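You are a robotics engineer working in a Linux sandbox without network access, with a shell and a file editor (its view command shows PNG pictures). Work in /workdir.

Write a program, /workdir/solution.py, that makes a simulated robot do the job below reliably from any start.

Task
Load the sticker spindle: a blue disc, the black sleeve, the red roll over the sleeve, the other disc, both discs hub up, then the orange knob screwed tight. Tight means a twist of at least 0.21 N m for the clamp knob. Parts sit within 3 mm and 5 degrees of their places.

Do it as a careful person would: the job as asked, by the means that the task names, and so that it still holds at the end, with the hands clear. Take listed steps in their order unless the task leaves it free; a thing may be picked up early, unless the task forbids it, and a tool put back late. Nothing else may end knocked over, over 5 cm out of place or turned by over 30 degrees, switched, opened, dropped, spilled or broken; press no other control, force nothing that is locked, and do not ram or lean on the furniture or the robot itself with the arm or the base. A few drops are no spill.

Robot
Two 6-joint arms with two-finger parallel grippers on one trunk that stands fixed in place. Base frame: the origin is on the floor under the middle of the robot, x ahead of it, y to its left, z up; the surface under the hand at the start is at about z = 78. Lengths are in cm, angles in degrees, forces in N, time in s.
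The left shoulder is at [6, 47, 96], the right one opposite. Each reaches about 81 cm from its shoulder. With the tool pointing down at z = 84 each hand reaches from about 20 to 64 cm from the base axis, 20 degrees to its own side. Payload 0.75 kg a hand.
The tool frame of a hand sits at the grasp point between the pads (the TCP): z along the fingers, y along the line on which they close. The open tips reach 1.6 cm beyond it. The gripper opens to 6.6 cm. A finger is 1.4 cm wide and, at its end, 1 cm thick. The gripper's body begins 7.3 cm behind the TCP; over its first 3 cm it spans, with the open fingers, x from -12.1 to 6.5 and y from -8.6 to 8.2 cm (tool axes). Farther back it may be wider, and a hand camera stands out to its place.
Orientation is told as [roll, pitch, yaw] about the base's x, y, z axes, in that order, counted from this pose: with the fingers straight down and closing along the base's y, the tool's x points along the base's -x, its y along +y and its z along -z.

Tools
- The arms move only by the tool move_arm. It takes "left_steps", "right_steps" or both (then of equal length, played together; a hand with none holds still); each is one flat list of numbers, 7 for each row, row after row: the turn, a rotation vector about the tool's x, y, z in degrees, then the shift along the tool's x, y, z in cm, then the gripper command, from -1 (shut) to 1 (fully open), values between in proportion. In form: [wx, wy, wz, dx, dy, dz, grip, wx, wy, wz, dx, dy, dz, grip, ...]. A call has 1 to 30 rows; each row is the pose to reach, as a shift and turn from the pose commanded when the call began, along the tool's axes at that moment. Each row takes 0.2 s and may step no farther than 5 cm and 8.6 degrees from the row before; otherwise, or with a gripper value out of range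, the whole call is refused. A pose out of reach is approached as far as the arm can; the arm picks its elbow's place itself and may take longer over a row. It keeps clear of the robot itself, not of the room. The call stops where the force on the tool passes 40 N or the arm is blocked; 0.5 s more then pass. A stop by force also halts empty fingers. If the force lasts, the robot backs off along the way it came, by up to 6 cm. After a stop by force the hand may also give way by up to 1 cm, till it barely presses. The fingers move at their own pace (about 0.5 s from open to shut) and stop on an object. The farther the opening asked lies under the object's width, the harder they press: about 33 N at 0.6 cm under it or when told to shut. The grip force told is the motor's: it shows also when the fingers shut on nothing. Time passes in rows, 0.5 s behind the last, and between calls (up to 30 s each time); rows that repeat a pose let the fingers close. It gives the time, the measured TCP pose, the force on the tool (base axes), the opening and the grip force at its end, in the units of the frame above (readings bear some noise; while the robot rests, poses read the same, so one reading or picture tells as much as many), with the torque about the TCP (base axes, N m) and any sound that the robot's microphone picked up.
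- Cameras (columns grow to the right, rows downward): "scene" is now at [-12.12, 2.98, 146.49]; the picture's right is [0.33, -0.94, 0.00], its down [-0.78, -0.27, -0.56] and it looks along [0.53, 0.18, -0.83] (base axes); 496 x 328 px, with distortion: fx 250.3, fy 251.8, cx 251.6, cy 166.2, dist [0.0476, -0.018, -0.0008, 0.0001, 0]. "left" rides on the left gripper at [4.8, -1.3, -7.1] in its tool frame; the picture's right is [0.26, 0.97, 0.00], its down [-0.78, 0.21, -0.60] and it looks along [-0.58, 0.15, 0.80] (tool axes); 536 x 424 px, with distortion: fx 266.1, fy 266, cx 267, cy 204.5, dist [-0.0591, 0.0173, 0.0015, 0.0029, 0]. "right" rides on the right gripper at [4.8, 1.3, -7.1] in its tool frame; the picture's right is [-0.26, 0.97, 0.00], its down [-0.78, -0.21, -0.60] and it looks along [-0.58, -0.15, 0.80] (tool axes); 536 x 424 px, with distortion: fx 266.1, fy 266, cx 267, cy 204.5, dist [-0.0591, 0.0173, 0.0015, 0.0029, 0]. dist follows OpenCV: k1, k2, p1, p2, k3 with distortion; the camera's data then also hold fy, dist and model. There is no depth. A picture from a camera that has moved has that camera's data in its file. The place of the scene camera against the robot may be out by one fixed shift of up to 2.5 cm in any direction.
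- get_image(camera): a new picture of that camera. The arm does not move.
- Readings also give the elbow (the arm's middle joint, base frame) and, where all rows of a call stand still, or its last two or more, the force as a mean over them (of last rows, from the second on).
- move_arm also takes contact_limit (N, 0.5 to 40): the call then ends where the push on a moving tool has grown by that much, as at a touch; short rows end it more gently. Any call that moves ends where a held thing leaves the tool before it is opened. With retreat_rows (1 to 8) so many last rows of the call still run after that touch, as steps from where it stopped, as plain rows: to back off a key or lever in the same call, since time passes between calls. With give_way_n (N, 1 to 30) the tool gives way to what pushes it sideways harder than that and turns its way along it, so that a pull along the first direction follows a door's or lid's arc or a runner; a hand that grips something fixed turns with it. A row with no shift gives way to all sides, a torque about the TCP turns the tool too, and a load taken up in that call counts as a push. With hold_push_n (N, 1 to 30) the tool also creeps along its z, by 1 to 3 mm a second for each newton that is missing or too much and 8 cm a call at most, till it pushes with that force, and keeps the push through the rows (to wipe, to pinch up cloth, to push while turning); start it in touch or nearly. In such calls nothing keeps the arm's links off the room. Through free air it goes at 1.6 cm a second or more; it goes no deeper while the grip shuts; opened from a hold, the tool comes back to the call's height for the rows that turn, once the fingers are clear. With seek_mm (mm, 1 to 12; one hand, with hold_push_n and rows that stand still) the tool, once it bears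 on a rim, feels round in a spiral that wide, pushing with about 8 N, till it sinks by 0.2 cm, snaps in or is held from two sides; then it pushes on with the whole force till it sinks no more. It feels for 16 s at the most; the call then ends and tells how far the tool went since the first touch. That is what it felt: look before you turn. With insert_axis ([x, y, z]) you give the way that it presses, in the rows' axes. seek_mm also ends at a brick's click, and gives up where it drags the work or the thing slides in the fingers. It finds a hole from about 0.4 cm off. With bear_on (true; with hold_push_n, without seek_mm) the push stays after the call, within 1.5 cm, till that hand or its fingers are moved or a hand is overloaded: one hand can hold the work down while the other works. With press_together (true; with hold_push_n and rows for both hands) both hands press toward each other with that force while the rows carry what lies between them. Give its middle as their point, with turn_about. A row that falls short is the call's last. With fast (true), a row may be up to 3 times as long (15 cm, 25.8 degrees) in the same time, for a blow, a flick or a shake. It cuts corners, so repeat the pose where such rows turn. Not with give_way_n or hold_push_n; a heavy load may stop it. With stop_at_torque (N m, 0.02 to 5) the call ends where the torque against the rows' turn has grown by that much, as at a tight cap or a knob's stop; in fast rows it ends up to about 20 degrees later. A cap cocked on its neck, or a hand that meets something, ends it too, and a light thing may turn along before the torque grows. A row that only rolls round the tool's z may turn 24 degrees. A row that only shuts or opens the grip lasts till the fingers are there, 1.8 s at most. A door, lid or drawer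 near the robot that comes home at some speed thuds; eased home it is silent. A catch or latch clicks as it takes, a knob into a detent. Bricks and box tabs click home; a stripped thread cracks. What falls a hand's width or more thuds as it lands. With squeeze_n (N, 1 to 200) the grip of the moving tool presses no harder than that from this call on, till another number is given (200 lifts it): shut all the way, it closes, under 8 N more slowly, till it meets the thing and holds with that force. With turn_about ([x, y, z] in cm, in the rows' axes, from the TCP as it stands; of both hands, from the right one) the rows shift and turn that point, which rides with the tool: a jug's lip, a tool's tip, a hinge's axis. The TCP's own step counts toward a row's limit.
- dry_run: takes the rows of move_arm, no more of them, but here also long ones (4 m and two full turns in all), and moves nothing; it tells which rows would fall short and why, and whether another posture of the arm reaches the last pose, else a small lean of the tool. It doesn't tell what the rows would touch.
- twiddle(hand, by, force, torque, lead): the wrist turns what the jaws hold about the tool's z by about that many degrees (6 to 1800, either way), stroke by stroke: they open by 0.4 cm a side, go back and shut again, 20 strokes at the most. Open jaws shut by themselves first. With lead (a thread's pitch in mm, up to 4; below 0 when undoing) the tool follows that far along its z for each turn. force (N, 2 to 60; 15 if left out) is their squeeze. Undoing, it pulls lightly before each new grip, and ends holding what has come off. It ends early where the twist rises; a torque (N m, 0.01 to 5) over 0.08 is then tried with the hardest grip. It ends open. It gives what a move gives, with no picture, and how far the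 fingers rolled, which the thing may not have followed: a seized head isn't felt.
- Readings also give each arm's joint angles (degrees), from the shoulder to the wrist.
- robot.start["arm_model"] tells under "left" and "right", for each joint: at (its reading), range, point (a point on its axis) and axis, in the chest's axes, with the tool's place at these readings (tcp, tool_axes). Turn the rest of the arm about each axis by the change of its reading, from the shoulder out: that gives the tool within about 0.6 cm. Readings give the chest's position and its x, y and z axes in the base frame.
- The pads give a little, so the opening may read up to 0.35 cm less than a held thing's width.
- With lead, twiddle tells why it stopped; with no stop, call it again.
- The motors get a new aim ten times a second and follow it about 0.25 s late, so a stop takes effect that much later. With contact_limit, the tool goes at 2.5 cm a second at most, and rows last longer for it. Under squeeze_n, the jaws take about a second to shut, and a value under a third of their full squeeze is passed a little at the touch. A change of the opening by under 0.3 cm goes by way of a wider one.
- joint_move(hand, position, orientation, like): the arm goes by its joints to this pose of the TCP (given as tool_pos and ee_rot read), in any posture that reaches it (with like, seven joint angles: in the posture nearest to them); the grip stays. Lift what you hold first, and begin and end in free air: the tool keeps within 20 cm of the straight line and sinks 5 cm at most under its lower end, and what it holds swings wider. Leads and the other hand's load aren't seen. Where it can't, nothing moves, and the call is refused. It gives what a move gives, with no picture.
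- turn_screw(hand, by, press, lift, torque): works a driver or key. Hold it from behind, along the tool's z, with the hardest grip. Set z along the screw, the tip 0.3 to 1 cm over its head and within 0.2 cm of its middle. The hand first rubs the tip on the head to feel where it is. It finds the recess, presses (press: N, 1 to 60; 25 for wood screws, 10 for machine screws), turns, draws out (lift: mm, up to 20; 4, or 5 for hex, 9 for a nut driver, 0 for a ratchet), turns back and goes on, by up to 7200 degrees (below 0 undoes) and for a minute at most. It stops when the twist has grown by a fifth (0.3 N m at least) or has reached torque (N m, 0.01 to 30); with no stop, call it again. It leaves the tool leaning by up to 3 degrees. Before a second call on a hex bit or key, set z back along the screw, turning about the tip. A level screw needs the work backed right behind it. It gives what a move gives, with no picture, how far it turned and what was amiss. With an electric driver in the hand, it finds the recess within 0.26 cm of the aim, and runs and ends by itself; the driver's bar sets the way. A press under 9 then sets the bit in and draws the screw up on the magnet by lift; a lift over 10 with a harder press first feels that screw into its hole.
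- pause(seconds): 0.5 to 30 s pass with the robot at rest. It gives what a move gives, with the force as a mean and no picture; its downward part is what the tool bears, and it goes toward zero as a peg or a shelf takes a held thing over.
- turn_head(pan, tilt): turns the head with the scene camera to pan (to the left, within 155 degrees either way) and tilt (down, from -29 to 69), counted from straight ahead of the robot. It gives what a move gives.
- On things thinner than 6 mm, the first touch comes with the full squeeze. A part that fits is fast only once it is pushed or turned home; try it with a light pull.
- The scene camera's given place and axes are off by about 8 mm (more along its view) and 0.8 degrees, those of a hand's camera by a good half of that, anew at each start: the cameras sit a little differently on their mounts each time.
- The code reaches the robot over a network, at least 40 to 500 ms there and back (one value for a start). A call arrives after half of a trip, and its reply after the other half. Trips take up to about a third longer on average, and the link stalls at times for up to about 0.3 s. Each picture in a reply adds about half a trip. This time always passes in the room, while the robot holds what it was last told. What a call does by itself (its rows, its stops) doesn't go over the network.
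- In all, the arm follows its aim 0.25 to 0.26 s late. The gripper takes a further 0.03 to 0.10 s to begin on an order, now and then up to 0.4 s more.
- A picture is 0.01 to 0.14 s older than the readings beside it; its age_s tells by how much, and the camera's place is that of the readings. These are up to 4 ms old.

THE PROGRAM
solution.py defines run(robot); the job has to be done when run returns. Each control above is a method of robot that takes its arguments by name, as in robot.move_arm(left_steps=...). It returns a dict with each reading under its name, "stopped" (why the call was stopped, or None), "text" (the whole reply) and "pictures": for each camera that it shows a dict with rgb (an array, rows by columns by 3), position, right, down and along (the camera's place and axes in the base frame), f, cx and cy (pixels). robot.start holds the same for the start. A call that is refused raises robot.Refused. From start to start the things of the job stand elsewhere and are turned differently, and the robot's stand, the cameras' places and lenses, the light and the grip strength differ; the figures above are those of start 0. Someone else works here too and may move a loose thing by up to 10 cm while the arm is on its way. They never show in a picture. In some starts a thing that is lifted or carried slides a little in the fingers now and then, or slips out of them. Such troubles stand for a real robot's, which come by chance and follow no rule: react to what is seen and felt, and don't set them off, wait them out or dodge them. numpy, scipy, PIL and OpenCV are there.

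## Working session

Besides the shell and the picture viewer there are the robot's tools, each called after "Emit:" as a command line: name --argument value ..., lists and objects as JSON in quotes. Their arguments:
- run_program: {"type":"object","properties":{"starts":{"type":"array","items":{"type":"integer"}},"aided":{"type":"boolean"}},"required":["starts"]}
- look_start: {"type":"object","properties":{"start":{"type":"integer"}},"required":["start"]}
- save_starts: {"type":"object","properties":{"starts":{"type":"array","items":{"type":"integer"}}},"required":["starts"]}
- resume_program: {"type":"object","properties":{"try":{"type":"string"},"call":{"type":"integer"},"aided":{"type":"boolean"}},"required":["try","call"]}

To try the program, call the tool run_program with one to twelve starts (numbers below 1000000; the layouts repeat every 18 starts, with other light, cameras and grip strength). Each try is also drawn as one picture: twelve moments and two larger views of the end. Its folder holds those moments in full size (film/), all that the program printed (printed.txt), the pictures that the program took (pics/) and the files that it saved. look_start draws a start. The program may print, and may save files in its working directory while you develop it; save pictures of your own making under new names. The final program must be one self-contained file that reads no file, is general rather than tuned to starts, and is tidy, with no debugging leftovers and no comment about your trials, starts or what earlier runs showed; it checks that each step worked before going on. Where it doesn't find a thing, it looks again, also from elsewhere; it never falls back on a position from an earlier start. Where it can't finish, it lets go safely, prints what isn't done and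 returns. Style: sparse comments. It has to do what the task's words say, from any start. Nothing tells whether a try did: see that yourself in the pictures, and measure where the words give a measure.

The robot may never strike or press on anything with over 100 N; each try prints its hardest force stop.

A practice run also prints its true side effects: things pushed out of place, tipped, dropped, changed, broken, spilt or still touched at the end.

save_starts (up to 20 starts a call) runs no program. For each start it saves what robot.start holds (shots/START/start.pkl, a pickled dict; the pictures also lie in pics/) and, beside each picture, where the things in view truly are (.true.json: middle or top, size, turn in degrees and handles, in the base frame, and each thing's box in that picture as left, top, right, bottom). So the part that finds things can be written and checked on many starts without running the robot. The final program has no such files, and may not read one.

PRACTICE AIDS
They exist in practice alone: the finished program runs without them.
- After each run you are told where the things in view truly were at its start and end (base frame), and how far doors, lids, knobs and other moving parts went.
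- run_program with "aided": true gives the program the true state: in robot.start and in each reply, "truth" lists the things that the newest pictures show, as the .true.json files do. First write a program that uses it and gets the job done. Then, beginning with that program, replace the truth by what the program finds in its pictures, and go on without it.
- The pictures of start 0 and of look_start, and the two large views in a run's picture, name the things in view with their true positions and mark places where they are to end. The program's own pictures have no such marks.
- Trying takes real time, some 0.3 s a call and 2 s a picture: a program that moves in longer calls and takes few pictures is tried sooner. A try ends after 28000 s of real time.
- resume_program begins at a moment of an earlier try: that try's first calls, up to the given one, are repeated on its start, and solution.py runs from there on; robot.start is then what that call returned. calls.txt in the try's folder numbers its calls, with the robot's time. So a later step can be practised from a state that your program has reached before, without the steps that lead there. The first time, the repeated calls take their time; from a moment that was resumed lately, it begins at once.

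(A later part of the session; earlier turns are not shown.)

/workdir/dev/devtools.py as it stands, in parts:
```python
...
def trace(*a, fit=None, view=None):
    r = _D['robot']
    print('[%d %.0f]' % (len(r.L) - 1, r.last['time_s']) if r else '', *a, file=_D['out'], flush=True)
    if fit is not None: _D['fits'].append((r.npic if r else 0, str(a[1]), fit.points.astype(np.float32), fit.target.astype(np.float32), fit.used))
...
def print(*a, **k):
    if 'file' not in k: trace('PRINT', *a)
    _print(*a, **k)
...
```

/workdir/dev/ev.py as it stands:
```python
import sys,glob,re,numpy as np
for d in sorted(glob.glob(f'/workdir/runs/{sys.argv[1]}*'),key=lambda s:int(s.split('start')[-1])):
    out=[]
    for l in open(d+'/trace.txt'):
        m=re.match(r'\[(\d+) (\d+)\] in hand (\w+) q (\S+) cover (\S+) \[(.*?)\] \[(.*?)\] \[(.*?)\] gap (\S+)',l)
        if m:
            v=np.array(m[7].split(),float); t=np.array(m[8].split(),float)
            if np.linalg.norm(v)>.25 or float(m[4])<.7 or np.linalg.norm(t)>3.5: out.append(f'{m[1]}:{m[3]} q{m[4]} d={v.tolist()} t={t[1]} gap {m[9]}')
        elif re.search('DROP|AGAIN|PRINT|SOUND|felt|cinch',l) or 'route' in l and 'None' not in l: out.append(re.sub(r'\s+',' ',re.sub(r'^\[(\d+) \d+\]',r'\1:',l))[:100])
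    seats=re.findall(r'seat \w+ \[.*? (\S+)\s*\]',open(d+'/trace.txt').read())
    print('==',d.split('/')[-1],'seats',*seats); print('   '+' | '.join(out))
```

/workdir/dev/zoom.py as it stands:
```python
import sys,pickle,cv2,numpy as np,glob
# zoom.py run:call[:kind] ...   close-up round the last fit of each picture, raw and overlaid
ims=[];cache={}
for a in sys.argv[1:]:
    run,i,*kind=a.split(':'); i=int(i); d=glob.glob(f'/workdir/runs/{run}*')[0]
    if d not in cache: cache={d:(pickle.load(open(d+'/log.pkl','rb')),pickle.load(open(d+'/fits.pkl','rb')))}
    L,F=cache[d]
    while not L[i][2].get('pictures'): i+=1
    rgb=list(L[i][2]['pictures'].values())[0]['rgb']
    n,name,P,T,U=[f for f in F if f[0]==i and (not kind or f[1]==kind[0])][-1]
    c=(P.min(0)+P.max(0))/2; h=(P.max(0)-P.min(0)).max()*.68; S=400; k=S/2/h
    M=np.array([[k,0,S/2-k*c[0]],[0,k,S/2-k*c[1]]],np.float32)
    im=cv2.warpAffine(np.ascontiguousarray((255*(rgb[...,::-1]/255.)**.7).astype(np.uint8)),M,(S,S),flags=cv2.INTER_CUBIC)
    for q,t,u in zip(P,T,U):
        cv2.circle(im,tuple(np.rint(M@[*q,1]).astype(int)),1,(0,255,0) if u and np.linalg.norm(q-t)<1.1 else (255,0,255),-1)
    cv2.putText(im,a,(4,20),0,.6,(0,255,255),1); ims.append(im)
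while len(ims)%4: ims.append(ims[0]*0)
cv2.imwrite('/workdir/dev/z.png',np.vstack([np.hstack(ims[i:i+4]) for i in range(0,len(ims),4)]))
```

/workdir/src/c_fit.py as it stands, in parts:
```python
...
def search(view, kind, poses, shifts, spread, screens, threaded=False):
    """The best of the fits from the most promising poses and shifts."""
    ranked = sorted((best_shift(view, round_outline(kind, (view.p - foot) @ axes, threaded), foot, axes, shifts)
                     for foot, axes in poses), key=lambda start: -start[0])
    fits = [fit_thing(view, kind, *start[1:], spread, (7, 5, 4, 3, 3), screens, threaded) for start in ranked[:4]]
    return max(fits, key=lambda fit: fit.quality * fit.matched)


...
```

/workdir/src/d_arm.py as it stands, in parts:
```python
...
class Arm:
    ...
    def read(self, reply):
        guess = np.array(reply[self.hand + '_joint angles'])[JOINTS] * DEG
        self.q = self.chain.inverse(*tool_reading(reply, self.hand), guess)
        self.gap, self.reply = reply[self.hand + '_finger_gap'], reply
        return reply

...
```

Emit:
run_program --starts '[74,75,76,77,78,79,80,81,82,83,84,86]'

```text
start 74: the program ran to its end; ended at 333 s after 233 calls; force stops 0; side effects: none; picture: runs/024_start74/film.png
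truly, at the start (base frame, cm): guide disc middle [37.2, 18.2, 78.9], turned 151.0 degrees; core sleeve middle [52.5, 16.6, 80.2], turned 74.0 degrees; sticker roll middle [42.9, -6.5, 80.8], turned 164.0 degrees; guide disc middle [54.5, 26.9, 78.9], turned -105.0 degrees; clamp knob middle [39.3, 3.4, 78.9], turned -65.0 degrees; parcel scale tare button middle [62.6, -10.0, 84.4], slid to -0.0 (shut 0.0, open 0.2)
truly, at the end (base frame, cm): guide disc middle [47.3, 7.5, 80.3], turned 150.0 degrees; sticker roll middle [47.3, 7.4, 82.6], turned 179.0 degrees; guide disc middle [47.2, 7.5, 86.5], turned -139.0 degrees; clamp knob middle [47.2, 7.5, 88.3], turned -89.0 degrees
truly, parts that move: parcel scale tare button slides from 0 (shut) to 2 (open) mm: -0 at the start, -0 to -0 on the way, -0 at the end; feed key slides from 0 (shut) to 3 (open) mm: -0 at the start, -0 to -0 on the way, -0 at the end; mode dial turns from -40 (shut) to 40 (open) degrees: -40 at the start, -40 to -40 on the way, -40 at the end; undo key slides from 0 (shut) to 3 (open) mm: -0 at the start, -0 to -0 on the way, -0 at the end; print key slides from 0 (shut) to 3 (open) mm: -0 at the start, -0 to -0 on the way, -0 at the end
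The spindle is loaded.

start 75: the program ran to its end; ended at 434 s after 237 calls; force stops 0; side effects: none; picture: runs/024_start75/film.png
truly, at the start (base frame, cm): guide disc middle [34.1, 11.9, 78.9], turned -85.0 degrees; core sleeve middle [51.3, 7.3, 80.2], turned 89.0 degrees; sticker roll middle [35.0, -16.0, 80.8], turned -152.0 degrees; guide disc middle [46.5, 15.8, 78.9], turned -167.0 degrees; clamp knob middle [27.0, -6.6, 78.9], turned 104.0 degrees; parcel scale tare button middle [52.6, -20.0, 84.4], slid to -0.0 (shut 0.0, open 0.2)
truly, at the end (base frame, cm): guide disc middle [37.2, -2.5, 80.3], turned -101.0 degrees; sticker roll middle [37.3, -2.4, 82.6], turned -136.0 degrees; guide disc middle [37.2, -2.6, 86.5], turned 164.0 degrees; clamp knob middle [37.2, -2.5, 88.3], turned 51.0 degrees; parcel scale tare button middle [52.6, -20.0, 84.4], slid to -0.0 (shut 0.0, open 0.2); rubber stamp middle [61.0, -41.0, 90.9], turned -80.0 degrees
truly, parts that move: parcel scale tare button slides from 0 (shut) to 2 (open) mm: -0 at the start, -0 to -0 on the way, -0 at the end; feed key slides from 0 (shut) to 3 (open) mm: -0 at the start, -0 to -0 on the way, -0 at the end; mode dial turns from -40 (shut) to 40 (open) degrees: -40 at the start, -40 to -40 on the way, -40 at the end; undo key slides from 0 (shut) to 3 (open) mm: -0 at the start, -0 to -0 on the way, -0 at the end; printer lid turns from 0 (shut) to 105 (open) degrees: -0 at the start, -0 to -0 on the way, -0 at the end; print key slides from 0 (shut) to 3 (open) mm: -0 at the start, -0 to -0 on the way, -0 at the end
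The spindle is loaded.

start 76: the program ran to its end; ended at 357 s after 241 calls; force stops 0; side effects: none; picture: runs/024_start76/film.png
truly, at the start (base frame, cm): guide disc middle [39.8, 24.5, 78.9], turned -92.0 degrees; core sleeve middle [37.1, -13.0, 80.2], turned -135.0 degrees; sticker roll middle [28.3, -16.2, 80.8], turned -28.0 degrees; guide disc middle [40.1, 12.5, 78.9], turned 107.0 degrees; clamp knob middle [48.6, 4.7, 78.9], turned 121.0 degrees; parcel scale tare button middle [52.6, -20.0, 84.4], slid to -0.0 (shut 0.0, open 0.2); parcel scale middle [64.5, -14.0, 97.0], turned -90.0 degrees; rubber stamp middle [61.0, -41.0, 90.9], turned -80.0 degrees
truly, at the end (base frame, cm): guide disc middle [37.3, -2.5, 86.5], turned -122.0 degrees; sticker roll middle [37.3, -2.5, 82.6], turned -28.0 degrees; guide disc middle [37.3, -2.5, 80.3], turned 91.0 degrees; clamp knob middle [37.2, -2.5, 88.3], turned -104.0 degrees; parcel scale tare button middle [52.6, -20.0, 84.4], slid to -0.0 (shut 0.0, open 0.2); rubber stamp middle [61.0, -41.0, 90.9], turned -80.0 degrees
truly, parts that move: parcel scale tare button slides from 0 (shut) to 2 (open) mm: -0 at the start, -0 to -0 on the way, -0 at the end; undo key slides from 0 (shut) to 3 (open) mm: -0 at the start, -0 to -0 on the way, -0 at the end; print key slides from 0 (shut) to 3 (open) mm: -0 at the start, -0 to -0 on the way, -0 at the end; mode dial turns from -40 (shut) to 40 (open) degrees: -40 at the start, -40 to -40 on the way, -40 at the end; feed key slides from 0 (shut) to 3 (open) mm: -0 at the start, -0 to -0 on the way, -0 at the end
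The spindle is loaded.

start 77: the program ran to its end; ended at 357 s after 246 calls; force stops 0; side effects: none; picture: runs/024_start77/film.png
truly, at the start (base frame, cm): guide disc middle [26.7, -9.3, 78.9], turned -38.0 degrees; core sleeve middle [44.4, -27.2, 80.2], turned 21.0 degrees; sticker roll middle [30.3, -24.3, 80.8], turned 146.0 degrees; guide disc middle [32.2, 15.1, 78.9], turned -163.0 degrees; clamp knob middle [45.5, -13.4, 78.9], turned -155.0 degrees; parcel scale tare button middle [52.6, -30.0, 84.4], slid to -0.0 (shut 0.0, open 0.2); rubber stamp middle [61.0, -51.0, 90.9], turned -80.0 degrees; parcel scale middle [64.5, -24.0, 97.0], turned -90.0 degrees
truly, at the end (base frame, cm): guide disc middle [37.2, -12.5, 80.3], turned -63.0 degrees; core sleeve middle [37.2, -12.5, 83.4], turned 27.0 degrees; sticker roll middle [37.2, -12.5, 82.6], turned 148.0 degrees; guide disc middle [37.2, -12.5, 86.5], turned -179.0 degrees; clamp knob middle [37.2, -12.5, 88.3], turned 58.0 degrees; parcel scale tare button middle [52.6, -30.0, 84.4], slid to -0.0 (shut 0.0, open 0.2)
truly, parts that move: parcel scale tare button slides from 0 (shut) to 2 (open) mm: -0 at the start, -0 to -0 on the way, -0 at the end; feed key slides from 0 (shut) to 3 (open) mm: -0 at the start, -0 to -0 on the way, -0 at the end
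The spindle is loaded.

start 78: the program ran to its end; ended at 362 s after 251 calls; force stops 0; side effects: none; picture: runs/024_start78/film.png
truly, at the start (base frame, cm): guide disc middle [30.6, 25.7, 78.9], turned 117.0 degrees; core sleeve middle [45.5, -7.1, 80.2], turned 64.0 degrees; sticker roll middle [37.4, 0.9, 80.8], turned -75.0 degrees; guide disc middle [44.9, 25.3, 78.9], turned 13.0 degrees; clamp knob middle [29.1, 3.4, 78.9], turned -104.0 degrees; parcel scale tare button middle [52.6, -5.0, 84.4], slid to -0.0 (shut 0.0, open 0.2); rubber stamp middle [61.0, -26.0, 90.9], turned -80.0 degrees; parcel scale middle [64.5, 1.0, 97.0], turned -90.0 degrees
truly, at the end (base frame, cm): guide disc middle [37.2, 12.5, 80.3], turned 118.0 degrees; sticker roll middle [37.2, 12.4, 82.6], turned -60.0 degrees; guide disc middle [37.2, 12.5, 86.5], turned 0.0 degrees; clamp knob middle [37.2, 12.5, 88.3], turned -85.0 degrees; rubber stamp middle [61.0, -26.0, 90.9], turned -80.0 degrees
truly, parts that move: parcel scale tare button slides from 0 (shut) to 2 (open) mm: -0 at the start, -0 to -0 on the way, -0 at the end; mode dial turns from -40 (shut) to 40 (open) degrees: -40 at the start, -40 to -40 on the way, -40 at the end; undo key slides from 0 (shut) to 3 (open) mm: -0 at the start, -0 to -0 on the way, -0 at the end; feed key slides from 0 (shut) to 3 (open) mm: -0 at the start, -0 to -0 on the way, -0 at the end
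Trying again: the left arm was stopped on its way up
The spindle is loaded.

start 79: the program ran to its end; ended at 436 s after 237 calls; force stops 0; side effects: none; picture: runs/024_start79/film.png
truly, at the start (base frame, cm): guide disc middle [34.9, 5.0, 78.9], turned 94.0 degrees; core sleeve middle [34.1, -6.7, 80.2], turned -99.0 degrees; sticker roll middle [39.0, -24.3, 80.8], turned -37.0 degrees; guide disc middle [50.5, 10.1, 78.9], turned -58.0 degrees; clamp knob middle [50.2, -9.3, 78.9], turned 38.0 degrees; parcel scale tare button middle [57.6, -25.0, 84.4], slid to -0.0 (shut 0.0, open 0.2); parcel scale middle [69.5, -19.0, 97.0], turned -90.0 degrees
truly, at the end (base frame, cm): guide disc middle [42.2, -7.5, 80.3], turned 79.0 degrees; sticker roll middle [42.2, -7.5, 82.6], turned -23.0 degrees; guide disc middle [42.2, -7.5, 86.5], turned -73.0 degrees; clamp knob middle [42.2, -7.5, 88.3], turned -88.0 degrees; parcel scale tare button middle [57.6, -25.0, 84.4], slid to -0.0 (shut 0.0, open 0.2)
truly, parts that move: parcel scale tare button slides from 0 (shut) to 2 (open) mm: -0 at the start, -0 to -0 on the way, -0 at the end; feed key slides from 0 (shut) to 3 (open) mm: -0 at the start, -0 to -0 on the way, -0 at the end; mode dial turns from -40 (shut) to 40 (open) degrees: -40 at the start, -40 to -40 on the way, -40 at the end; undo key slides from 0 (shut) to 3 (open) mm: -0 at the start, -0 to -0 on the way, -0 at the end; print key slides from 0 (shut) to 3 (open) mm: -0 at the start, -0 to -0 on the way, -0 at the end
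The spindle is loaded.

start 80: the program ran to its end; ended at 454 s after 252 calls; force stops 0; side effects: none; picture: runs/024_start80/film.png
truly, at the start (base frame, cm): guide disc middle [36.4, 13.2, 78.9], turned -159.0 degrees; core sleeve middle [48.6, -3.5, 80.2], turned 93.0 degrees; sticker roll middle [49.4, -20.9, 80.8], turned -94.0 degrees; guide disc middle [49.3, 7.0, 78.9], turned -127.0 degrees; clamp knob middle [36.3, -2.9, 78.9], turned -52.0 degrees; parcel scale tare button middle [57.6, -25.0, 84.4], slid to -0.0 (shut 0.0, open 0.2); parcel scale middle [69.5, -19.0, 97.0], turned -90.0 degrees; rubber stamp middle [66.0, -46.0, 90.9], turned -80.0 degrees
truly, at the end (base frame, cm): guide disc middle [42.2, -7.5, 86.5], turned -160.0 degrees; sticker roll middle [42.3, -7.7, 82.6], turned -57.0 degrees; guide disc middle [42.2, -7.6, 80.3], turned -141.0 degrees; clamp knob middle [42.2, -7.5, 88.3], turned -61.0 degrees; parcel scale tare button middle [57.6, -25.0, 84.4], slid to -0.0 (shut 0.0, open 0.2)
truly, parts that move: parcel scale tare button slides from 0 (shut) to 2 (open) mm: -0 at the start, -0 to -0 on the way, -0 at the end; mode dial turns from -40 (shut) to 40 (open) degrees: -40 at the start, -40 to -40 on the way, -40 at the end; feed key slides from 0 (shut) to 3 (open) mm: -0 at the start, -0 to -0 on the way, -0 at the end; undo key slides from 0 (shut) to 3 (open) mm: -0 at the start, -0 to -0 on the way, -0 at the end
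The spindle is loaded.

start 81: the program ran to its end; ended at 330 s after 225 calls; force stops 0; side effects: none; picture: runs/024_start81/film.png
truly, at the start (base frame, cm): guide disc middle [42.5, 18.4, 78.9], turned 27.0 degrees; core sleeve middle [39.9, -2.8, 80.2], turned 101.0 degrees; sticker roll middle [53.1, -4.8, 80.8], turned -95.0 degrees; guide disc middle [56.7, 20.0, 78.9], turned -5.0 degrees; clamp knob middle [38.8, -12.9, 78.9], turned 73.0 degrees; parcel scale tare button middle [62.6, -10.0, 84.4], slid to -0.0 (shut 0.0, open 0.2); rubber stamp middle [71.0, -31.0, 90.9], turned -80.0 degrees
truly, at the end (base frame, cm): guide disc middle [47.2, 7.5, 80.3], turned 12.0 degrees; sticker roll middle [47.2, 7.5, 82.6], turned -91.0 degrees; guide disc middle [47.3, 7.5, 86.5], turned -20.0 degrees; clamp knob middle [47.2, 7.5, 88.3], turned 49.0 degrees
truly, parts that move: parcel scale tare button slides from 0 (shut) to 2 (open) mm: -0 at the start, -0 to -0 on the way, -0 at the end; mode dial turns from -40 (shut) to 40 (open) degrees: -40 at the start, -40 to -40 on the way, -40 at the end; undo key slides from 0 (shut) to 3 (open) mm: -0 at the start, -0 to -0 on the way, -0 at the end; feed key slides from 0 (shut) to 3 (open) mm: -0 at the start, -0 to -0 on the way, -0 at the end; print key slides from 0 (shut) to 3 (open) mm: -0 at the start, -0 to -0 on the way, -0 at the end
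The spindle is loaded.

start 82: the program ran to its end; ended at 365 s after 234 calls; force stops 0; side effects: none; picture: runs/024_start82/film.png
truly, at the start (base frame, cm): guide disc middle [28.9, -4.4, 78.9], turned -10.0 degrees; core sleeve middle [45.3, -8.3, 80.2], turned 178.0 degrees; sticker roll middle [53.3, -5.4, 80.8], turned -26.0 degrees; guide disc middle [34.9, 13.1, 78.9], turned 91.0 degrees; clamp knob middle [31.7, -21.3, 78.9], turned -68.0 degrees; parcel scale tare button middle [52.6, -30.0, 84.4], slid to -0.0 (shut 0.0, open 0.2); parcel scale middle [64.5, -24.0, 97.0], turned -90.0 degrees; rubber stamp middle [61.0, -51.0, 90.9], turned -80.0 degrees
truly, at the end (base frame, cm): guide disc middle [37.2, -12.6, 80.3], turned -26.0 degrees; core sleeve middle [37.2, -12.6, 83.4], turned 179.0 degrees; sticker roll middle [37.2, -12.6, 82.6], turned -30.0 degrees; guide disc middle [37.2, -12.5, 86.5], turned 80.0 degrees; clamp knob middle [37.2, -12.5, 88.3], turned -136.0 degrees; parcel scale tare button middle [52.6, -30.0, 84.4], slid to -0.0 (shut 0.0, open 0.2)
truly, parts that move: parcel scale tare button slides from 0 (shut) to 2 (open) mm: -0 at the start, -0 to -0 on the way, -0 at the end; feed key slides from 0 (shut) to 3 (open) mm: -0 at the start, -0 to -0 on the way, -0 at the end; mode dial turns from -40 (shut) to 40 (open) degrees: -40 at the start, -40 to -40 on the way, -40 at the end; printer lid turns from 0 (shut) to 105 (open) degrees: -0 at the start, -0 to -0 on the way, -0 at the end; undo key slides from 0 (shut) to 3 (open) mm: -0 at the start, -0 to -0 on the way, -0 at the end; print key slides from 0 (shut) to 3 (open) mm: -0 at the start, -0 to -0 on the way, -0 at the end
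The spindle is loaded.

start 83: the program ran to its end; ended at 413 s after 236 calls; force stops 0; side effects: none; picture: runs/024_start83/film.png
truly, at the start (base frame, cm): guide disc middle [36.5, 16.4, 78.9], turned 154.0 degrees; core sleeve middle [51.2, 11.4, 80.2], turned 165.0 degrees; sticker roll middle [44.5, -8.3, 80.8], turned 27.0 degrees; guide disc middle [43.1, 30.2, 78.9], turned -163.0 degrees; clamp knob middle [36.7, -9.8, 78.9], turned -151.0 degrees; parcel scale tare button middle [57.6, -15.0, 84.4], slid to -0.0 (shut 0.0, open 0.2)
truly, at the end (base frame, cm): guide disc middle [42.2, 2.5, 80.3], turned 155.0 degrees; sticker roll middle [42.3, 2.5, 82.6], turned 44.0 degrees; guide disc middle [42.2, 2.4, 86.5], turned -178.0 degrees; clamp knob middle [42.2, 2.5, 88.3], turned -160.0 degrees
truly, parts that move: parcel scale tare button slides from 0 (shut) to 2 (open) mm: -0 at the start, -0 to -0 on the way, -0 at the end; mode dial turns from -40 (shut) to 40 (open) degrees: -40 at the start, -40 to -40 on the way, -40 at the end; feed key slides from 0 (shut) to 3 (open) mm: -0 at the start, -0 to -0 on the way, -0 at the end; undo key slides from 0 (shut) to 3 (open) mm: -0 at the start, -0 to -0 on the way, -0 at the end
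The spindle is loaded.

start 84: the program ran to its end; ended at 385 s after 236 calls; force stops 0; side effects: none; picture: runs/024_start84/film.png
truly, at the start (base frame, cm): guide disc middle [38.8, 20.9, 78.9], turned -160.0 degrees; core sleeve middle [32.8, 2.7, 80.2], turned -179.0 degrees; sticker roll middle [38.3, 9.0, 80.8], turned -6.0 degrees; guide disc middle [50.5, 13.0, 78.9], turned -1.0 degrees; clamp knob middle [46.2, -22.5, 78.9], turned -42.0 degrees; parcel scale tare button middle [57.6, -20.0, 84.4], slid to -0.0 (shut 0.0, open 0.2); parcel scale middle [69.5, -14.0, 97.0], turned -90.0 degrees
truly, at the end (base frame, cm): guide disc middle [42.2, -2.5, 86.5], turned -170.0 degrees; sticker roll middle [42.3, -2.6, 82.6], turned -16.0 degrees; guide disc middle [42.2, -2.5, 80.3], turned -31.0 degrees; clamp knob middle [42.2, -2.5, 88.3], turned -138.0 degrees; parcel scale tare button middle [57.6, -20.0, 84.4], slid to -0.0 (shut 0.0, open 0.2)
truly, parts that move: parcel scale tare button slides from 0 (shut) to 2 (open) mm: -0 at the start, -0 to -0 on the way, -0 at the end; mode dial turns from -40 (shut) to 40 (open) degrees: -40 at the start, -40 to -40 on the way, -40 at the end; feed key slides from 0 (shut) to 3 (open) mm: -0 at the start, -0 to -0 on the way, -0 at the end; undo key slides from 0 (shut) to 3 (open) mm: -0 at the start, -0 to -0 on the way, -0 at the end; print key slides from 0 (shut) to 3 (open) mm: -0 at the start, -0 to -0 on the way, -0 at the end
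The spindle is loaded.

start 86: the program ran to its end; ended at 725 s after 406 calls; force stops 0; side effects: none; picture: runs/024_start86/film.png
truly, at the start (base frame, cm): guide disc middle [46.2, 22.7, 78.9], turned 69.0 degrees; core sleeve middle [37.1, 22.9, 80.2], turned 141.0 degrees; sticker roll middle [53.3, -4.8, 80.8], turned 79.0 degrees; guide disc middle [56.1, 35.3, 78.9], turned -164.0 degrees; clamp knob middle [56.1, 21.6, 78.9], turned 145.0 degrees; parcel scale tare button middle [62.6, -5.0, 84.4], slid to -0.0 (shut 0.0, open 0.2)
truly, at the end (base frame, cm): guide disc middle [47.2, 12.5, 80.3], turned 53.0 degrees; sticker roll middle [47.3, 12.5, 82.6], turned 30.0 degrees; guide disc middle [47.2, 12.5, 86.5], turned 167.0 degrees; clamp knob middle [47.2, 12.5, 88.3], turned 114.0 degrees
truly, parts that move: parcel scale tare button slides from 0 (shut) to 2 (open) mm: -0 at the start, -0 to -0 on the way, -0 at the end; feed key slides from 0 (shut) to 3 (open) mm: -0 at the start, -0 to -0 on the way, -0 at the end; mode dial turns from -40 (shut) to 40 (open) degrees: -40 at the start, -40 to -40 on the way, -40 at the end; undo key slides from 0 (shut) to 3 (open) mm: -0 at the start, -0 to -0 on the way, -0 at the end; print key slides from 0 (shut) to 3 (open) mm: -0 at the start, -0 to -0 on the way, -0 at the end; terminal power switch turns from -12 (shut) to 12 (open) degrees: 12 at the start, 12 to 12 on the way, 12 at the end
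Trying again: the left arm was stopped on its way
Trying again: the fingers met something above the roll
The spindle is loaded.
```

```bash
cd /workdir; python dev/ev.py 024 | sed -e 's/[0-9]*:disc q0.6[0-9][^|]*|//g' -e 's/| [0-9]*: PRINT The spindle is loaded.//' | cut -c1-900; grep -c -E 'SPLIT|UNWIND' runs/024_*/trace.txt | tr '\n' ' ' | sed 's/runs.024_start//g;s/.trace.txt//g'; python - <<'EOF'
import glob,re,numpy as np
for run in ('020','024'):
    d=[]
    for f in glob.glob(f'/workdir/runs/{run}_*/trace.txt'):
        for m in re.finditer(r'stroke \d+ level (\S+) twist \S+ \S+ \[(.*?)\]',open(f).read()):
            v=np.array(m[2].split(),float); d.append(v-[0,0,max(float(m[1])+.09,9.37)+1.95])
    d=np.array(d); print('\n',run,len(d),d.mean(0).round(2),d.std(0).round(2),d[:,2].min().round(2),d[:,2].max().round(2))
EOF
```

```text
== 024_start74 seats 1.1 3.24 2.03 7.59 9.86 9.28
   111: felt [-0.02 0.1 2.89]  |  151: AGAIN knob  | 225: cinch [0. 0.11 0.18 0.21 0.22 0.24 0.21 0.31 0.35] 0.04 30.3   
== 024_start75 seats 1.37 3.27 1.96 7.54 9.84 9.29
   108: felt [-0.13 -0.18 3.21]  | 230: cinch [0. 0.13 0.19 0.25 0.3 0.33 0.44] 0.04 31.0   
== 024_start76 seats 1.46 3.08 1.95 7.48 9.86 9.3
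   110: felt [0.12 0.05 1.87]  | 226: cinch [0. 0.12 0.2 0.3 0.27 0.2 0.07] 0.044061648692138716 23.8  | 233: cinch [0. 0.35 0.4 ] 0.044061648692138716 22.2   
== 024_start77 seats 1.48 3.19 1.83 7.51 10.09 9.35
   46:disc q0.77 d=[0.07, 0.0, -0.05] t=3.78 gap 2.24 | 118: felt [0.19 0.13 3.17]  | 119:roll q0.92 d=[0.42, 0.01, -0.1] t=5.06 gap 5.37 | 239: cinch [0. 0.08 0.1 0.1 0.15 0.23 0.27 0.29 0.36] 0.04 31.5   
== 024_start78 seats 1.47 2.95 1.83 7.47 9.82 9.26
   97:roll q0.49 d=[-1.8, -0.03, 2.0] t=-20.25 gap 4.36 | 98: PRINT Trying again: the left arm was stopped on its way up  | 108: AGAIN roll  | 144: felt [ 0.16 -0.22 1.78]  | 145:roll q0.99 d=[0.32, -0.01, -0.13] t=3.73 gap 5.4 | 163:disc q0.86 d=[-0.01, -0.0, 0.56] t=-0.14 gap 2.26 |    244: cinch [0. 0.22 0.23 0.33 0.42] 0.03 25.0   
== 024_start79 seats 1.25 3.25 1.73 7.55 9.86 9.27
   118: felt [ 0.21 -0.02 3.25]  | 230: cinch [0. 0.11 0.21 0.17 0.26 0.3 0.35] 0.038422442306960555 30.5   
== 024_start80 seats 1.42 3.17 1.43 1.74 7.55 9.99 9.41
   45:disc q0.92 d=[0.13, -0.02, -0.11] t=6.05 gap 2.24 | 134: felt [-0.04 -0.21 1.87]  | 165:disc q0.90 d=[0.09, 0.01, -0.05] t=3.71 gap 2.25 | 245: cinch [0. 0.09 0.14 0.18 0.21 0.24 0.31 0.33 0.41] 0.04704146986847574 31.0   
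== 024_start81 seats 1.21 3.13 1.73 7.63 9.92 9.32
   97:roll q0.67 d=[-0.06, 0.01, -0.14] t=-0.75 gap 5.39 | 99:roll q0.67 d=[-0.03, -0.0, -0.14] t=-1.23 gap 5.39 | 101:roll q0.79 d=[0.08, -0.0, 0.3] t=2.75 gap 5.39 | 113: felt [0.06 0.06 1.75]  |  217: cinch [0. 0.15 0.26 0.24 0.32 0.38] 0.03680404190456317 22.6   
== 024_start82 seats 1.49 3.15 1.64 7.55 9.92 9.36
   113: felt [0.55 0.58 5.85]  | 114:roll q0.88 d=[0.79, 0.02, -0.39] t=11.34 gap 5.36 | 227: cinch [0. 0.08 0.14 0.19 0.29 0.37] 0.04227000484122847 31.7   
== 024_start83 seats 1.47 3.23 1.8 7.57 9.91 9.33
   110:roll q0.88 d=[0.31, -0.01, -0.15] t=4.34 gap 5.41 |    229: cinch [0. 0.16 0.23 0.29 0.31 0.39] 0.03079028172400655 27.9   
== 024_start84 seats 1.42 3.25 1.94 7.63 9.99 9.31
   113: felt [-0.1 -0.08 3.26]  | 148:disc q0.79 d=[0.12, -0.01, -0.06] t=4.26 gap 2.23 | 171:knob q1.00 d=[0.1, 0.0, 0.23] t=1.5 gap 2.64 | 178: felt [0.14 0.12 9.84]  | 227: cinch [0. 0.13 0.21 0.26 0.3 0.34] 0.03 32.5   
== 024_start86 seats 1.46 3.03 1.95 7.58 10.01 9.39
   105: PRINT Trying again: the left arm was stopped on its way  | 110: route roll 5.86 right [-123. 150. 75.] [40. 0. 78.1]  | 120:roll q0.50 d=[-0.43, -0.05, 2.22] t=1.17 gap 6.59 | 120: AGAIN roll  | 120: route roll 5.87 right [-123. 150. 75.] [40. 0. 77.98]  | 134:roll q0.33 d=[0.54, 0.02, -0.25] t=-27.66 gap 6.61 | 134: AGAIN roll  | 134: route roll 6.80 right [-123. 150. 75.] [40. 0. 77.96]  | 146: AGAIN roll  | 146: route roll 8.57 right [-123. 150. 75.] [40. 0. 77.96]  | 158: AGAIN roll  | 158: route roll 6.46 right [-123. 150. 75.] [40. 0. 77.94]  | 171:roll q0.43 d=[0.24, 0.27, -0.5] t=-25.11 gap 6.6 | 171: AGAIN roll  | 171: route roll 5.44 right [-123. 150. 75.] [40. 0. 77.93]  | 184: AGAIN roll  | 184: route roll 6.75 right [-123. 150. 75.] [40.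 0. 77.92]  | 197: AGAIN roll  | 197: route roll 6.72 right [-123. 150. 75.] [40. 0. 77.91]  | 206: PRINT Trying again: the fingers 
74:0 75:0 76:0 77:0 78:0 79:0 80:0 81:0 82:0 83:0 84:0 86:0 
 020 89 [-0.01 -0.01 -0.01] [0.07 0.07 0.25] -0.57 0.78

 024 92 [-0.02 -0.   -0.01] [0.05 0.05 0.15] -0.51 0.4
```

```bash
cd /workdir; for r in 013 014 015 020 023 024; do echo -n "$r: "; for f in runs/${r}_*/trace.txt; do grep -A1 felt $f | grep -c 'in hand roll'; done | tr '\n' ' '; echo; done; for s in 82 79; do grep -E 'hover|lower|felt|in hand roll|STOP' runs/024_start$s/trace.txt | awk '/in hand roll/{f=1} /in hand disc/{f=0} f' | cut -c1-150 | tail -n +5; echo; done
```

```text
013: 0 
014: 0 0 0 0 0 0 0 1 0 1 1 0 
015: 0 0 1 0 2 0 0 1 0 0 0 0 
020: 0 1 0 0 0 0 0 0 1 0 0 0 
023: 1 0 0 1 
024: 1 1 1 1 1 1 1 1 1 0 1 0 
[105 141] in hand roll q 0.94 cover 0.83 [1.29 0.   4.05] [-0.01  0.01  0.  ] [-0.07 -0.08  0.02] gap 5.41
[105 141]   hover [-0.08  0.02 11.3 ]
[106 143]   lower 9.95 [ 0.11 -0.25  9.79] [-0.3, 1.0, 3.4] None
[107 143] in hand roll q 0.95 cover 0.83 [1.29 0.01 4.05] [-0.01  0.01  0.  ] [-0.08 -0.08  0.03] gap 5.41
[108 145]   lower 8.55 [-0.04 -0.21  8.5 ] [1.3, 1.1, 3.1] None
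[110 146] in hand roll q 0.96 cover 0.82 [1.29 0.01 4.05] [-0.01  0.01  0.  ] [-0.09 -0.07  0.03] gap 5.41
[110 146]   hover [-0.07  0.01  8.1 ]
[111 148] STOP stopped in row 6 (right hand): the force on the tool changed by as muc []
[111 148]   lower 6.75 [0.23 0.41 7.52] [0.7, 1.0, 4.0] stopped in row 6 (right hand): the force on the tool changed by as much as was asked; the comm
[112 151] STOP stopped in row 4 (right hand): the force on the tool changed by as muc []
[112 151]   lower 6.75 [0.28 0.42 7.51] [0.4, 1.6, 4.8] stopped in row 4 (right hand): the force on the tool changed by as much as was asked; the comm
[113 166] STOP stopped in row 3 (right hand): it sank and bears again, or is held fro ['the right tool went since the first touch: [0.04, -0.16, -1.7]
[113 166]   felt [0.55 0.58 5.85]
[114 166] in hand roll q 0.88 cover 0.73 [2.08 0.02 3.66] [ 0.79  0.02 -0.39] [-0.2  11.34  0.1 ] gap 5.36
[115 170]   lower 2.48 [-0.06 -0.13  2.09] [1.2, 0.9, 3.1] None
[116 170] in hand roll q 0.91 cover 0.70 [2.08 0.02 3.66] [-0.    0.    0.01] [ 0.02  0.02 -0.01] gap 5.36
[117 172]   lower 1.88 [-0.06 -0.05  1.7 ] [1.3, 1.5, 3.4] None
[118 172] in hand roll q 0.91 cover 0.69 [2.08 0.02 3.66] [ 0. -0.  0.] [ 0.01  0.04 -0.01] gap 5.36
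[142 201]   hover [ 0.02 -0.08 11.65]
[143 204]   lower 9.95 [-0.13  0.06  9.81] [-0.2, 0.8, 3.5] None
[145 206]   lower 8.25 [0.08 0.08 8.13] [-0.4, 1.3, 4.4] None
[147 208]   lower 7.65 [0.04 0.06 7.58] [-0.7, 2.0, 3.3] None
[171 232]   hover [ 0.05 -0.04 11.15]
[172 235]   lower 10.20 [ 0.08 -0.04 10.63] [-0.4, 1.1, 14.6] None
[173 236]   lower 10.20 [0.02 0.08 9.87] [4.5, 5.9, 5.1] None
[217 337] STOP stopped in row 20 (right hand): the torque grew by the amount asked; t []
[221 345] STOP stopped in row 3 (right hand): the torque grew by the amount asked; th []

[110 189] in hand roll q 0.94 cover 0.82 [ 0.14 -0.01  4.09] [-0.03 -0.01  0.  ] [ 0.09 -0.29 -0.  ] gap 5.48
[110 189]   hover [-0.   -0.01 11.09]
[111 192]   lower 9.95 [ 0.04  0.12 10.07] [1.9, 1.4, 3.4] None
[112 192] in hand roll q 0.93 cover 0.82 [ 0.14 -0.01  4.08] [-0.03 -0.01 -0.  ] [ 0.09 -0.28 -0.  ] gap 5.48
[113 195]   lower 8.55 [-0.07  0.05  8.62] [-0.3, 1.2, 0.8] None
[115 196] in hand roll q 0.92 cover 0.82 [ 0.14 -0.01  4.08] [-0.03 -0.01 -0.  ] [ 0.11 -0.26 -0.  ] gap 5.48
[115 196]   hover [-0.04  0.05  8.13]
[116 198]   lower 6.75 [0.19 0.06 7.51] [3.6, 3.1, 17.0] None
[117 200]   lower 6.75 [0.27 0.14 7.54] [4.6, 3.7, 20.3] None
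[118 209] STOP stopped in row 3 (right hand): it sank and bears again, or is held fro ['the right tool went since the first touch: [-0.32, -0.09, -4.3
[118 209]   felt [ 0.21 -0.02  3.25]
[119 209] in hand roll q 0.95 cover 0.75 [0.26 0.03 4.06] [ 0.09  0.02 -0.03] [-0.33  1.15  0.  ] gap 5.48
[120 211] STOP stopped in row 3 (right hand): the force on the tool changed by as muc []
[120 211]   lower 1.88 [0.17 0.05 3.21] [5.1, 6.3, 7.1] stopped in row 3 (right hand): the force on the tool changed by as much as was asked; the comm
[121 211] in hand roll q 0.95 cover 0.75 [0.32 0.03 4.05] [ 0.06  0.   -0.  ] [-0.05  0.77 -0.  ] gap 5.48
[124 214] in hand roll q 0.95 cover 0.79 [0.32 0.03 4.05] [ 0.08  0.   -0.  ] [-0.05  0.79 -0.  ] gap 5.48
[124 214]   hover [-0.06 -0.06  3.82]
[125 218]   lower 2.42 [-0.   -0.06  2.34] [1.0, 2.3, 3.0] None
[126 218] in hand roll q 0.95 cover 0.75 [0.32 0.03 4.05] [ 0.08  0.   -0.  ] [-0.03  0.78 -0.  ] gap 5.48
[127 220]   lower 1.88 [ 0.08 -0.07  1.82] [-8.0, -9.2, 0.7] None
[128 220] in hand roll q 0.93 cover 0.74 [0.32 0.03 4.05] [ 0.08  0.   -0.  ] [-0.04  0.79 -0.  ] gap 5.48
[149 253]   hover [-0.07 -0.03 11.37]
[150 256] STOP stopped in row 3 (left hand): the force on the tool changed by as much []
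[150 256]   lower 9.95 [-0.08  0.04 10.25] [7.3, -11.3, 1.7] stopped in row 3 (left hand): the force on the tool changed by as much as was asked; the 
[152 258]   lower 8.25 [ 0.04 -0.02  8.38] [0.3, -1.8, 4.1] None
[154 261]   lower 7.65 [ 0.04 -0.02  7.79] [-0.2, -0.4, 4.5] None
[169 288] STOP stopped in row 4 (right hand): the force on the tool changed by as muc []
[184 309]   hover [ 0.01 -0.04 11.2 ]
[185 312]   lower 10.20 [-0.02  0.08 10.26] [1.6, 1.6, 3.6] None
[223 411] STOP stopped in row 17 (right hand): the torque grew by the amount asked; t []
grep: runs/013_*/trace.txt: No such file or directory
```

```bash
cd /workdir; cat > dev/rl.py <<'EOF'
import sys,glob,re,numpy as np
for f in sorted(glob.glob(f'/workdir/runs/{sys.argv[1]}_*/trace.txt')):
    on=False; out=[]
    for l in open(f):
        if 'in hand' in l: on='roll' in l
        if not on: continue
        m=re.search(r'(hover|lower \S+|felt) \[(.*?)\]',l)
        if m:
            v=np.array(m[2].split(),float)
            if v[2]<8.4: out.append('%s%s %.2f %.2f %.2f'%(m[1][0],m[1][5:] if m[1][0]=='l' else '',*v))
    print(f.split('/')[-2][4:],' | '.join(out[:5]))
EOF
python dev/rl.py 020; python dev/rl.py 024
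```

```text
start62 h 0.01 -0.03 7.98 | l 6.75 -0.11 -0.11 6.45 | l 2.48 -0.01 0.07 2.57 | l 1.88 0.02 -0.13 1.97
start63 l 8.55 -0.09 0.02 8.25 | h -0.07 0.04 8.18 | l 6.75 0.17 0.23 7.57 | l 6.75 0.20 0.29 7.55 | f -0.08 -0.17 1.75
start64 h -0.05 -0.01 8.12 | l 6.75 -0.04 -0.01 6.70 | l 2.48 0.02 0.03 2.50 | l 1.88 0.05 -0.00 1.78
start65 h -0.02 -0.05 8.04 | l 6.75 -0.05 0.06 6.70 | l 2.48 0.12 -0.02 2.59 | l 1.88 -0.01 0.04 1.85
start66 h 0.09 0.04 8.09 | l 6.75 0.02 0.06 6.71 | l 2.48 0.02 -0.03 2.56 | l 1.88 -0.02 0.04 1.98
start67 h 0.02 -0.08 7.89 | l 6.75 -0.07 0.08 6.99 | l 2.48 0.08 0.13 3.22 | l 1.88 0.12 0.19 3.20 | h 0.01 0.01 3.53
start68 h -0.01 -0.05 8.15 | l 6.75 0.10 0.02 6.68 | l 2.48 -0.12 0.05 2.30 | l 1.88 0.11 0.04 1.89
start69 h -0.05 -0.00 8.21 | l 6.75 0.03 -0.08 6.76 | l 2.48 0.04 0.17 3.19 | l 1.88 0.13 0.25 3.18 | h -0.13 -0.13 3.25
start70 h 0.03 0.04 8.12 | l 6.75 0.14 0.36 7.56 | l 6.75 0.17 0.38 7.56 | f 0.13 0.26 2.72 | l 1.88 -0.03 -0.03 1.90
start71 h -0.03 0.01 8.11 | l 6.75 0.02 -0.03 6.68 | l 2.48 -0.04 0.13 2.27 | l 1.88 -0.02 -0.06 1.86
start72 h -0.06 -0.04 7.98 | l 6.75 -0.03 0.02 6.72 | l 2.48 -0.04 -0.02 2.45 | l 1.88 0.05 -0.09 1.86
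start73 l 8.55 0.06 -0.09 8.30 | h 0.05 -0.07 8.07 | l 6.75 -0.12 -0.06 6.71 | l 2.48 -0.06 -0.02 2.42 | l 1.88 -0.01 -0.04 1.86
start74 h 0.02 0.07 8.02 | l 6.75 0.14 -0.10 7.51 | l 6.75 0.23 -0.21 7.54 | f -0.02 0.10 2.89 | l 1.88 0.06 -0.08 1.89
start75 h 0.02 0.06 8.22 | l 6.75 -0.11 0.02 7.84 | l 6.75 -0.16 0.05 7.60 | f -0.13 -0.18 3.21 | l 1.88 -0.01 0.05 1.84
start76 h -0.01 -0.09 8.04 | l 6.75 0.14 -0.04 7.66 | l 6.75 0.05 -0.07 7.65 | f 0.12 0.05 1.87
start77 h -0.08 -0.02 8.04 | l 6.75 0.24 0.20 7.58 | l 6.75 0.41 0.41 7.47 | f 0.19 0.13 3.17 | l 1.88 -0.05 -0.04 1.75
start78 h 0.16 -0.11 8.23 | l 6.75 0.20 -0.29 7.56 | l 6.75 0.22 -0.30 7.55 | f 0.16 -0.22 1.78
start79 h -0.04 0.05 8.13 | l 6.75 0.19 0.06 7.51 | l 6.75 0.27 0.14 7.54 | f 0.21 -0.02 3.25 | l 1.88 0.17 0.05 3.21
start80 h 0.00 -0.03 7.87 | l 6.75 0.02 -0.10 6.72 | l 2.48 0.13 0.13 3.28 | l 2.48 0.12 0.20 3.28 | h 0.07 -0.02 3.90
start81 l 6.75 0.20 0.23 7.59 | l 6.75 0.26 0.28 7.56 | f 0.06 0.06 1.75
start82 h -0.07 0.01 8.10 | l 6.75 0.23 0.41 7.52 | l 6.75 0.28 0.42 7.51 | f 0.55 0.58 5.85 | l 2.48 -0.06 -0.13 2.09
start83 l 8.55 -0.04 -0.10 8.22 | h -0.00 0.01 8.05 | l 6.75 0.05 0.16 7.63 | l 6.75 -0.03 0.04 6.61 | l 2.48 -0.18 -0.27 5.20
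start84 h -0.01 -0.03 7.90 | l 6.75 0.13 -0.21 7.61 | l 6.75 0.13 -0.22 7.60 | f -0.10 -0.08 3.26 | l 2.48 -0.01 -0.09 3.24
start86 l 1.50 0.05 0.10 7.85 | l 0.00 0.11 0.08 5.93 | h -0.06 -0.06 8.07 | l 6.75 -0.08 0.09 6.87 | l 2.48 -0.02 -0.03 2.49
```

```bash
cd /workdir; awk '/stopped on its way/{f=1} f' runs/024_start86/trace.txt | grep -E 'roll|STOP|PRINT|SOUND' | grep -v -E 'roll (fallen|lost) q 0\.[0-5]' | sed -e 's/  */ /g' -e 's/\[ /[/g' -e 's/cover/c/' | cut -c1-125 | sed -n '1,26p;58,84p'; python dev/zoom.py 024_start86:116:roll 024_start86:120:roll 024_start86:134:roll 024_start86:146:roll
```

```text
[105 178] PRINT Trying again: the left arm was stopped on its way
[110 186] astray roll q 0.31 c 0.91 [46.29 12.87 79.77] [0.01 0.01 1. ] gap 1.62 colour 0.00
[110 186] astray roll q 0.83 c 1.00 [55.95 2.92 80.69] [-0.26 0.96 0.01] gap -0.21 colour 0.61
[110 186] route roll 5.86 right [-123. 150. 75.] [40. 0. 78.1]
[113 198] astray roll q 0.88 c 0.95 [55.73 3.07 81.09] [-0.24 0.97 -0. ] gap 0.19 colour 0.62
[115 201] astray roll q 0.82 c 0.91 [55.82 2.96 80.87] [-0.24 0.97 0. ] gap 0.09 colour 0.77
[120 210] in hand roll q 0.50 c 1.00 [-3.14 -0.13 1.53] [-0.43 -0.05 2.22] [-0.33 1.17 0.51] gap 6.59
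[120 210] AGAIN roll
[120 210] route roll 5.87 right [-123. 150. 75.] [40. 0. 77.98]
[124 217] astray roll q 0.98 c 0.86 [56.01 3.09 80.88] [-0.15 0.99 -0.01] gap 0.07 colour 0.55
[126 220] astray roll q 0.91 c 0.89 [55.98 3.08 80.81] [-0.14 0.99 0. ] gap 0.04 colour 0.73
[129 228] STOP stopped in row 9 (right hand): the force on the tool changed by as muc []
[134 234] in hand roll q 0.33 c 1.00 [-2.35 -0.28 -0.78] [0.54 0.02 -0.25] [-0.3 -27.66 0.53] gap 6.61
[134 234] AGAIN roll
[134 234] route roll 6.80 right [-123. 150. 75.] [40. 0. 77.96]
[138 242] astray roll q 0.98 c 0.89 [55.96 3.21 80.85] [-0.01 1. -0.01] gap 0.06 colour 0.55
[140 245] astray roll q 0.94 c 0.90 [55.94 3.18 80.8 ] [-0.01 1. -0. ] gap 0.03 colour 0.69
[146 254] in hand roll q 0.87 c 1.00 [-3.15 -0.16 -0.51] [0.03 0.06 0.09] [-0.35 -0.72 0.53] gap 6.48
[146 254] AGAIN roll
[146 254] route roll 8.57 right [-123. 150. 75.] [40. 0. 77.96]
[150 261] astray roll q 0.95 c 0.83 [55.81 2.67 80.86] [-0.03 1. -0. ] gap 0.09 colour 0.48
[152 264] astray roll q 0.88 c 0.86 [55.76 2.6 80.89] [-0.03 1. -0.01] gap 0.12 colour 0.61
[158 274] in hand roll q 0.93 c 0.95 [-2.94 -0.49 -0.57] [0.02 -0.11 -0.06] [-0.83 -1.01 1.26] gap 6.62
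[158 274] AGAIN roll
[158 274] route roll 6.46 right [-123. 150. 75.] [40. 0. 77.94]
[162 282] astray roll q 0.98 c 0.78 [55.5 2.68 80.76] [0.01 1. -0. ] gap 0.01 colour 0.59
[237 408] in hand roll q 0.94 c 0.85 [-3. -0.03 -0.6 ] [0. -0. -0.01] [-0.07 -0.2 0.1 ] gap 5.33
[241 418] in hand roll q 0.92 c 0.85 [-3. -0.02 -0.6 ] [0.01 -0. -0.02] [-0.03 -0.23 0.04] gap 5.33
[243 425] in hand roll q 0.92 c 0.85 [-3. -0.03 -0.6 ] [0.01 -0.01 -0.02] [-0.04 -0.26 0.06] gap 5.33
[249 440] left roll lost q 0.83 c 1.00 [3.58 -4.66 0.02]
[249 440] surprise roll lost
[249 440] route roll 0.09 left [6. -60. -45.] None
[251 443] left roll loose q 0.93 c 1.00 [-0.04 0.02 0.01]
[253 446] left roll loose q 0.02 c 1.00 [-0.05 0.39 -0.02]
[253 446] left roll loose q 0.80 c 0.76 [8.42 -3.27 0.04]
[253 446] surprise roll loose
[253 446] AGAIN roll
[253 446] route roll 1.56 left [24. -45. -45.] None
[256 451] left roll loose q 1.00 c 0.62 [0.01 0.02 0.05]
[258 454] left roll loose q 0.92 c 1.00 [-0.05 0. 0.03]
[263 462] in hand roll q 0.90 c 0.89 [1.81 0.13 4.03] [0.12 0.05 -0.05] [-0.05 -0.12 0.02] gap 6.55
[266 466] in hand roll q 0.92 c 0.76 [1.77 0.02 4. ] [-0.05 0.02 -0.03] [-0.09 -0.09 0.04] gap 5.39
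[268 469] in hand roll q 0.89 c 0.76 [1.77 0.02 4. ] [-0.01 0.01 0.01] [-0.12 -0.03 0.06] gap 5.39
[271 473] in hand roll q 0.92 c 0.76 [1.77 0.02 4.01] [-0. 0.01 0. ] [-0.1 -0.01 0.05] gap 5.39
[276 479] in hand roll q 0.85 c 0.76 [1.77 0.02 4. ] [-0. 0.01 -0.01] [-0.13 -0.06 0.06] gap 5.39
[278 482] in hand roll q 0.92 c 0.76 [1.77 0.02 4. ] [-0. 0.01 0. ] [-0.13 -0.04 0.06] gap 5.39
[283 488] in hand roll q 0.88 c 0.76 [1.77 0.02 4.01] [-0. 0.01 0.01] [-0.1 -0.01 0.04] gap 5.39
[285 491] in hand roll q 0.92 c 0.76 [1.77 0.02 4. ] [-0. 0.01 -0. ] [-0.06 -0.01 0.03] gap 5.39
[287 495] in hand roll q 0.93 c 0.72 [1.77 0.01 4. ] [0. 0. -0.] [-0.08 0. 0.04] gap 5.39
[289 497] in hand roll q 0.94 c 0.72 [1.77 0.01 4. ] [-0. 0.01 -0. ] [-0.06 -0.01 0.03] gap 5.39
[293 503] left roll fitted q 0.95 c 0.96 [0.02 0.08 0.06]
[293 503] seat roll [0. 0. 1.95]
[350 588] STOP stopped in row 6 (left hand): the force on the tool changed by as much []
```

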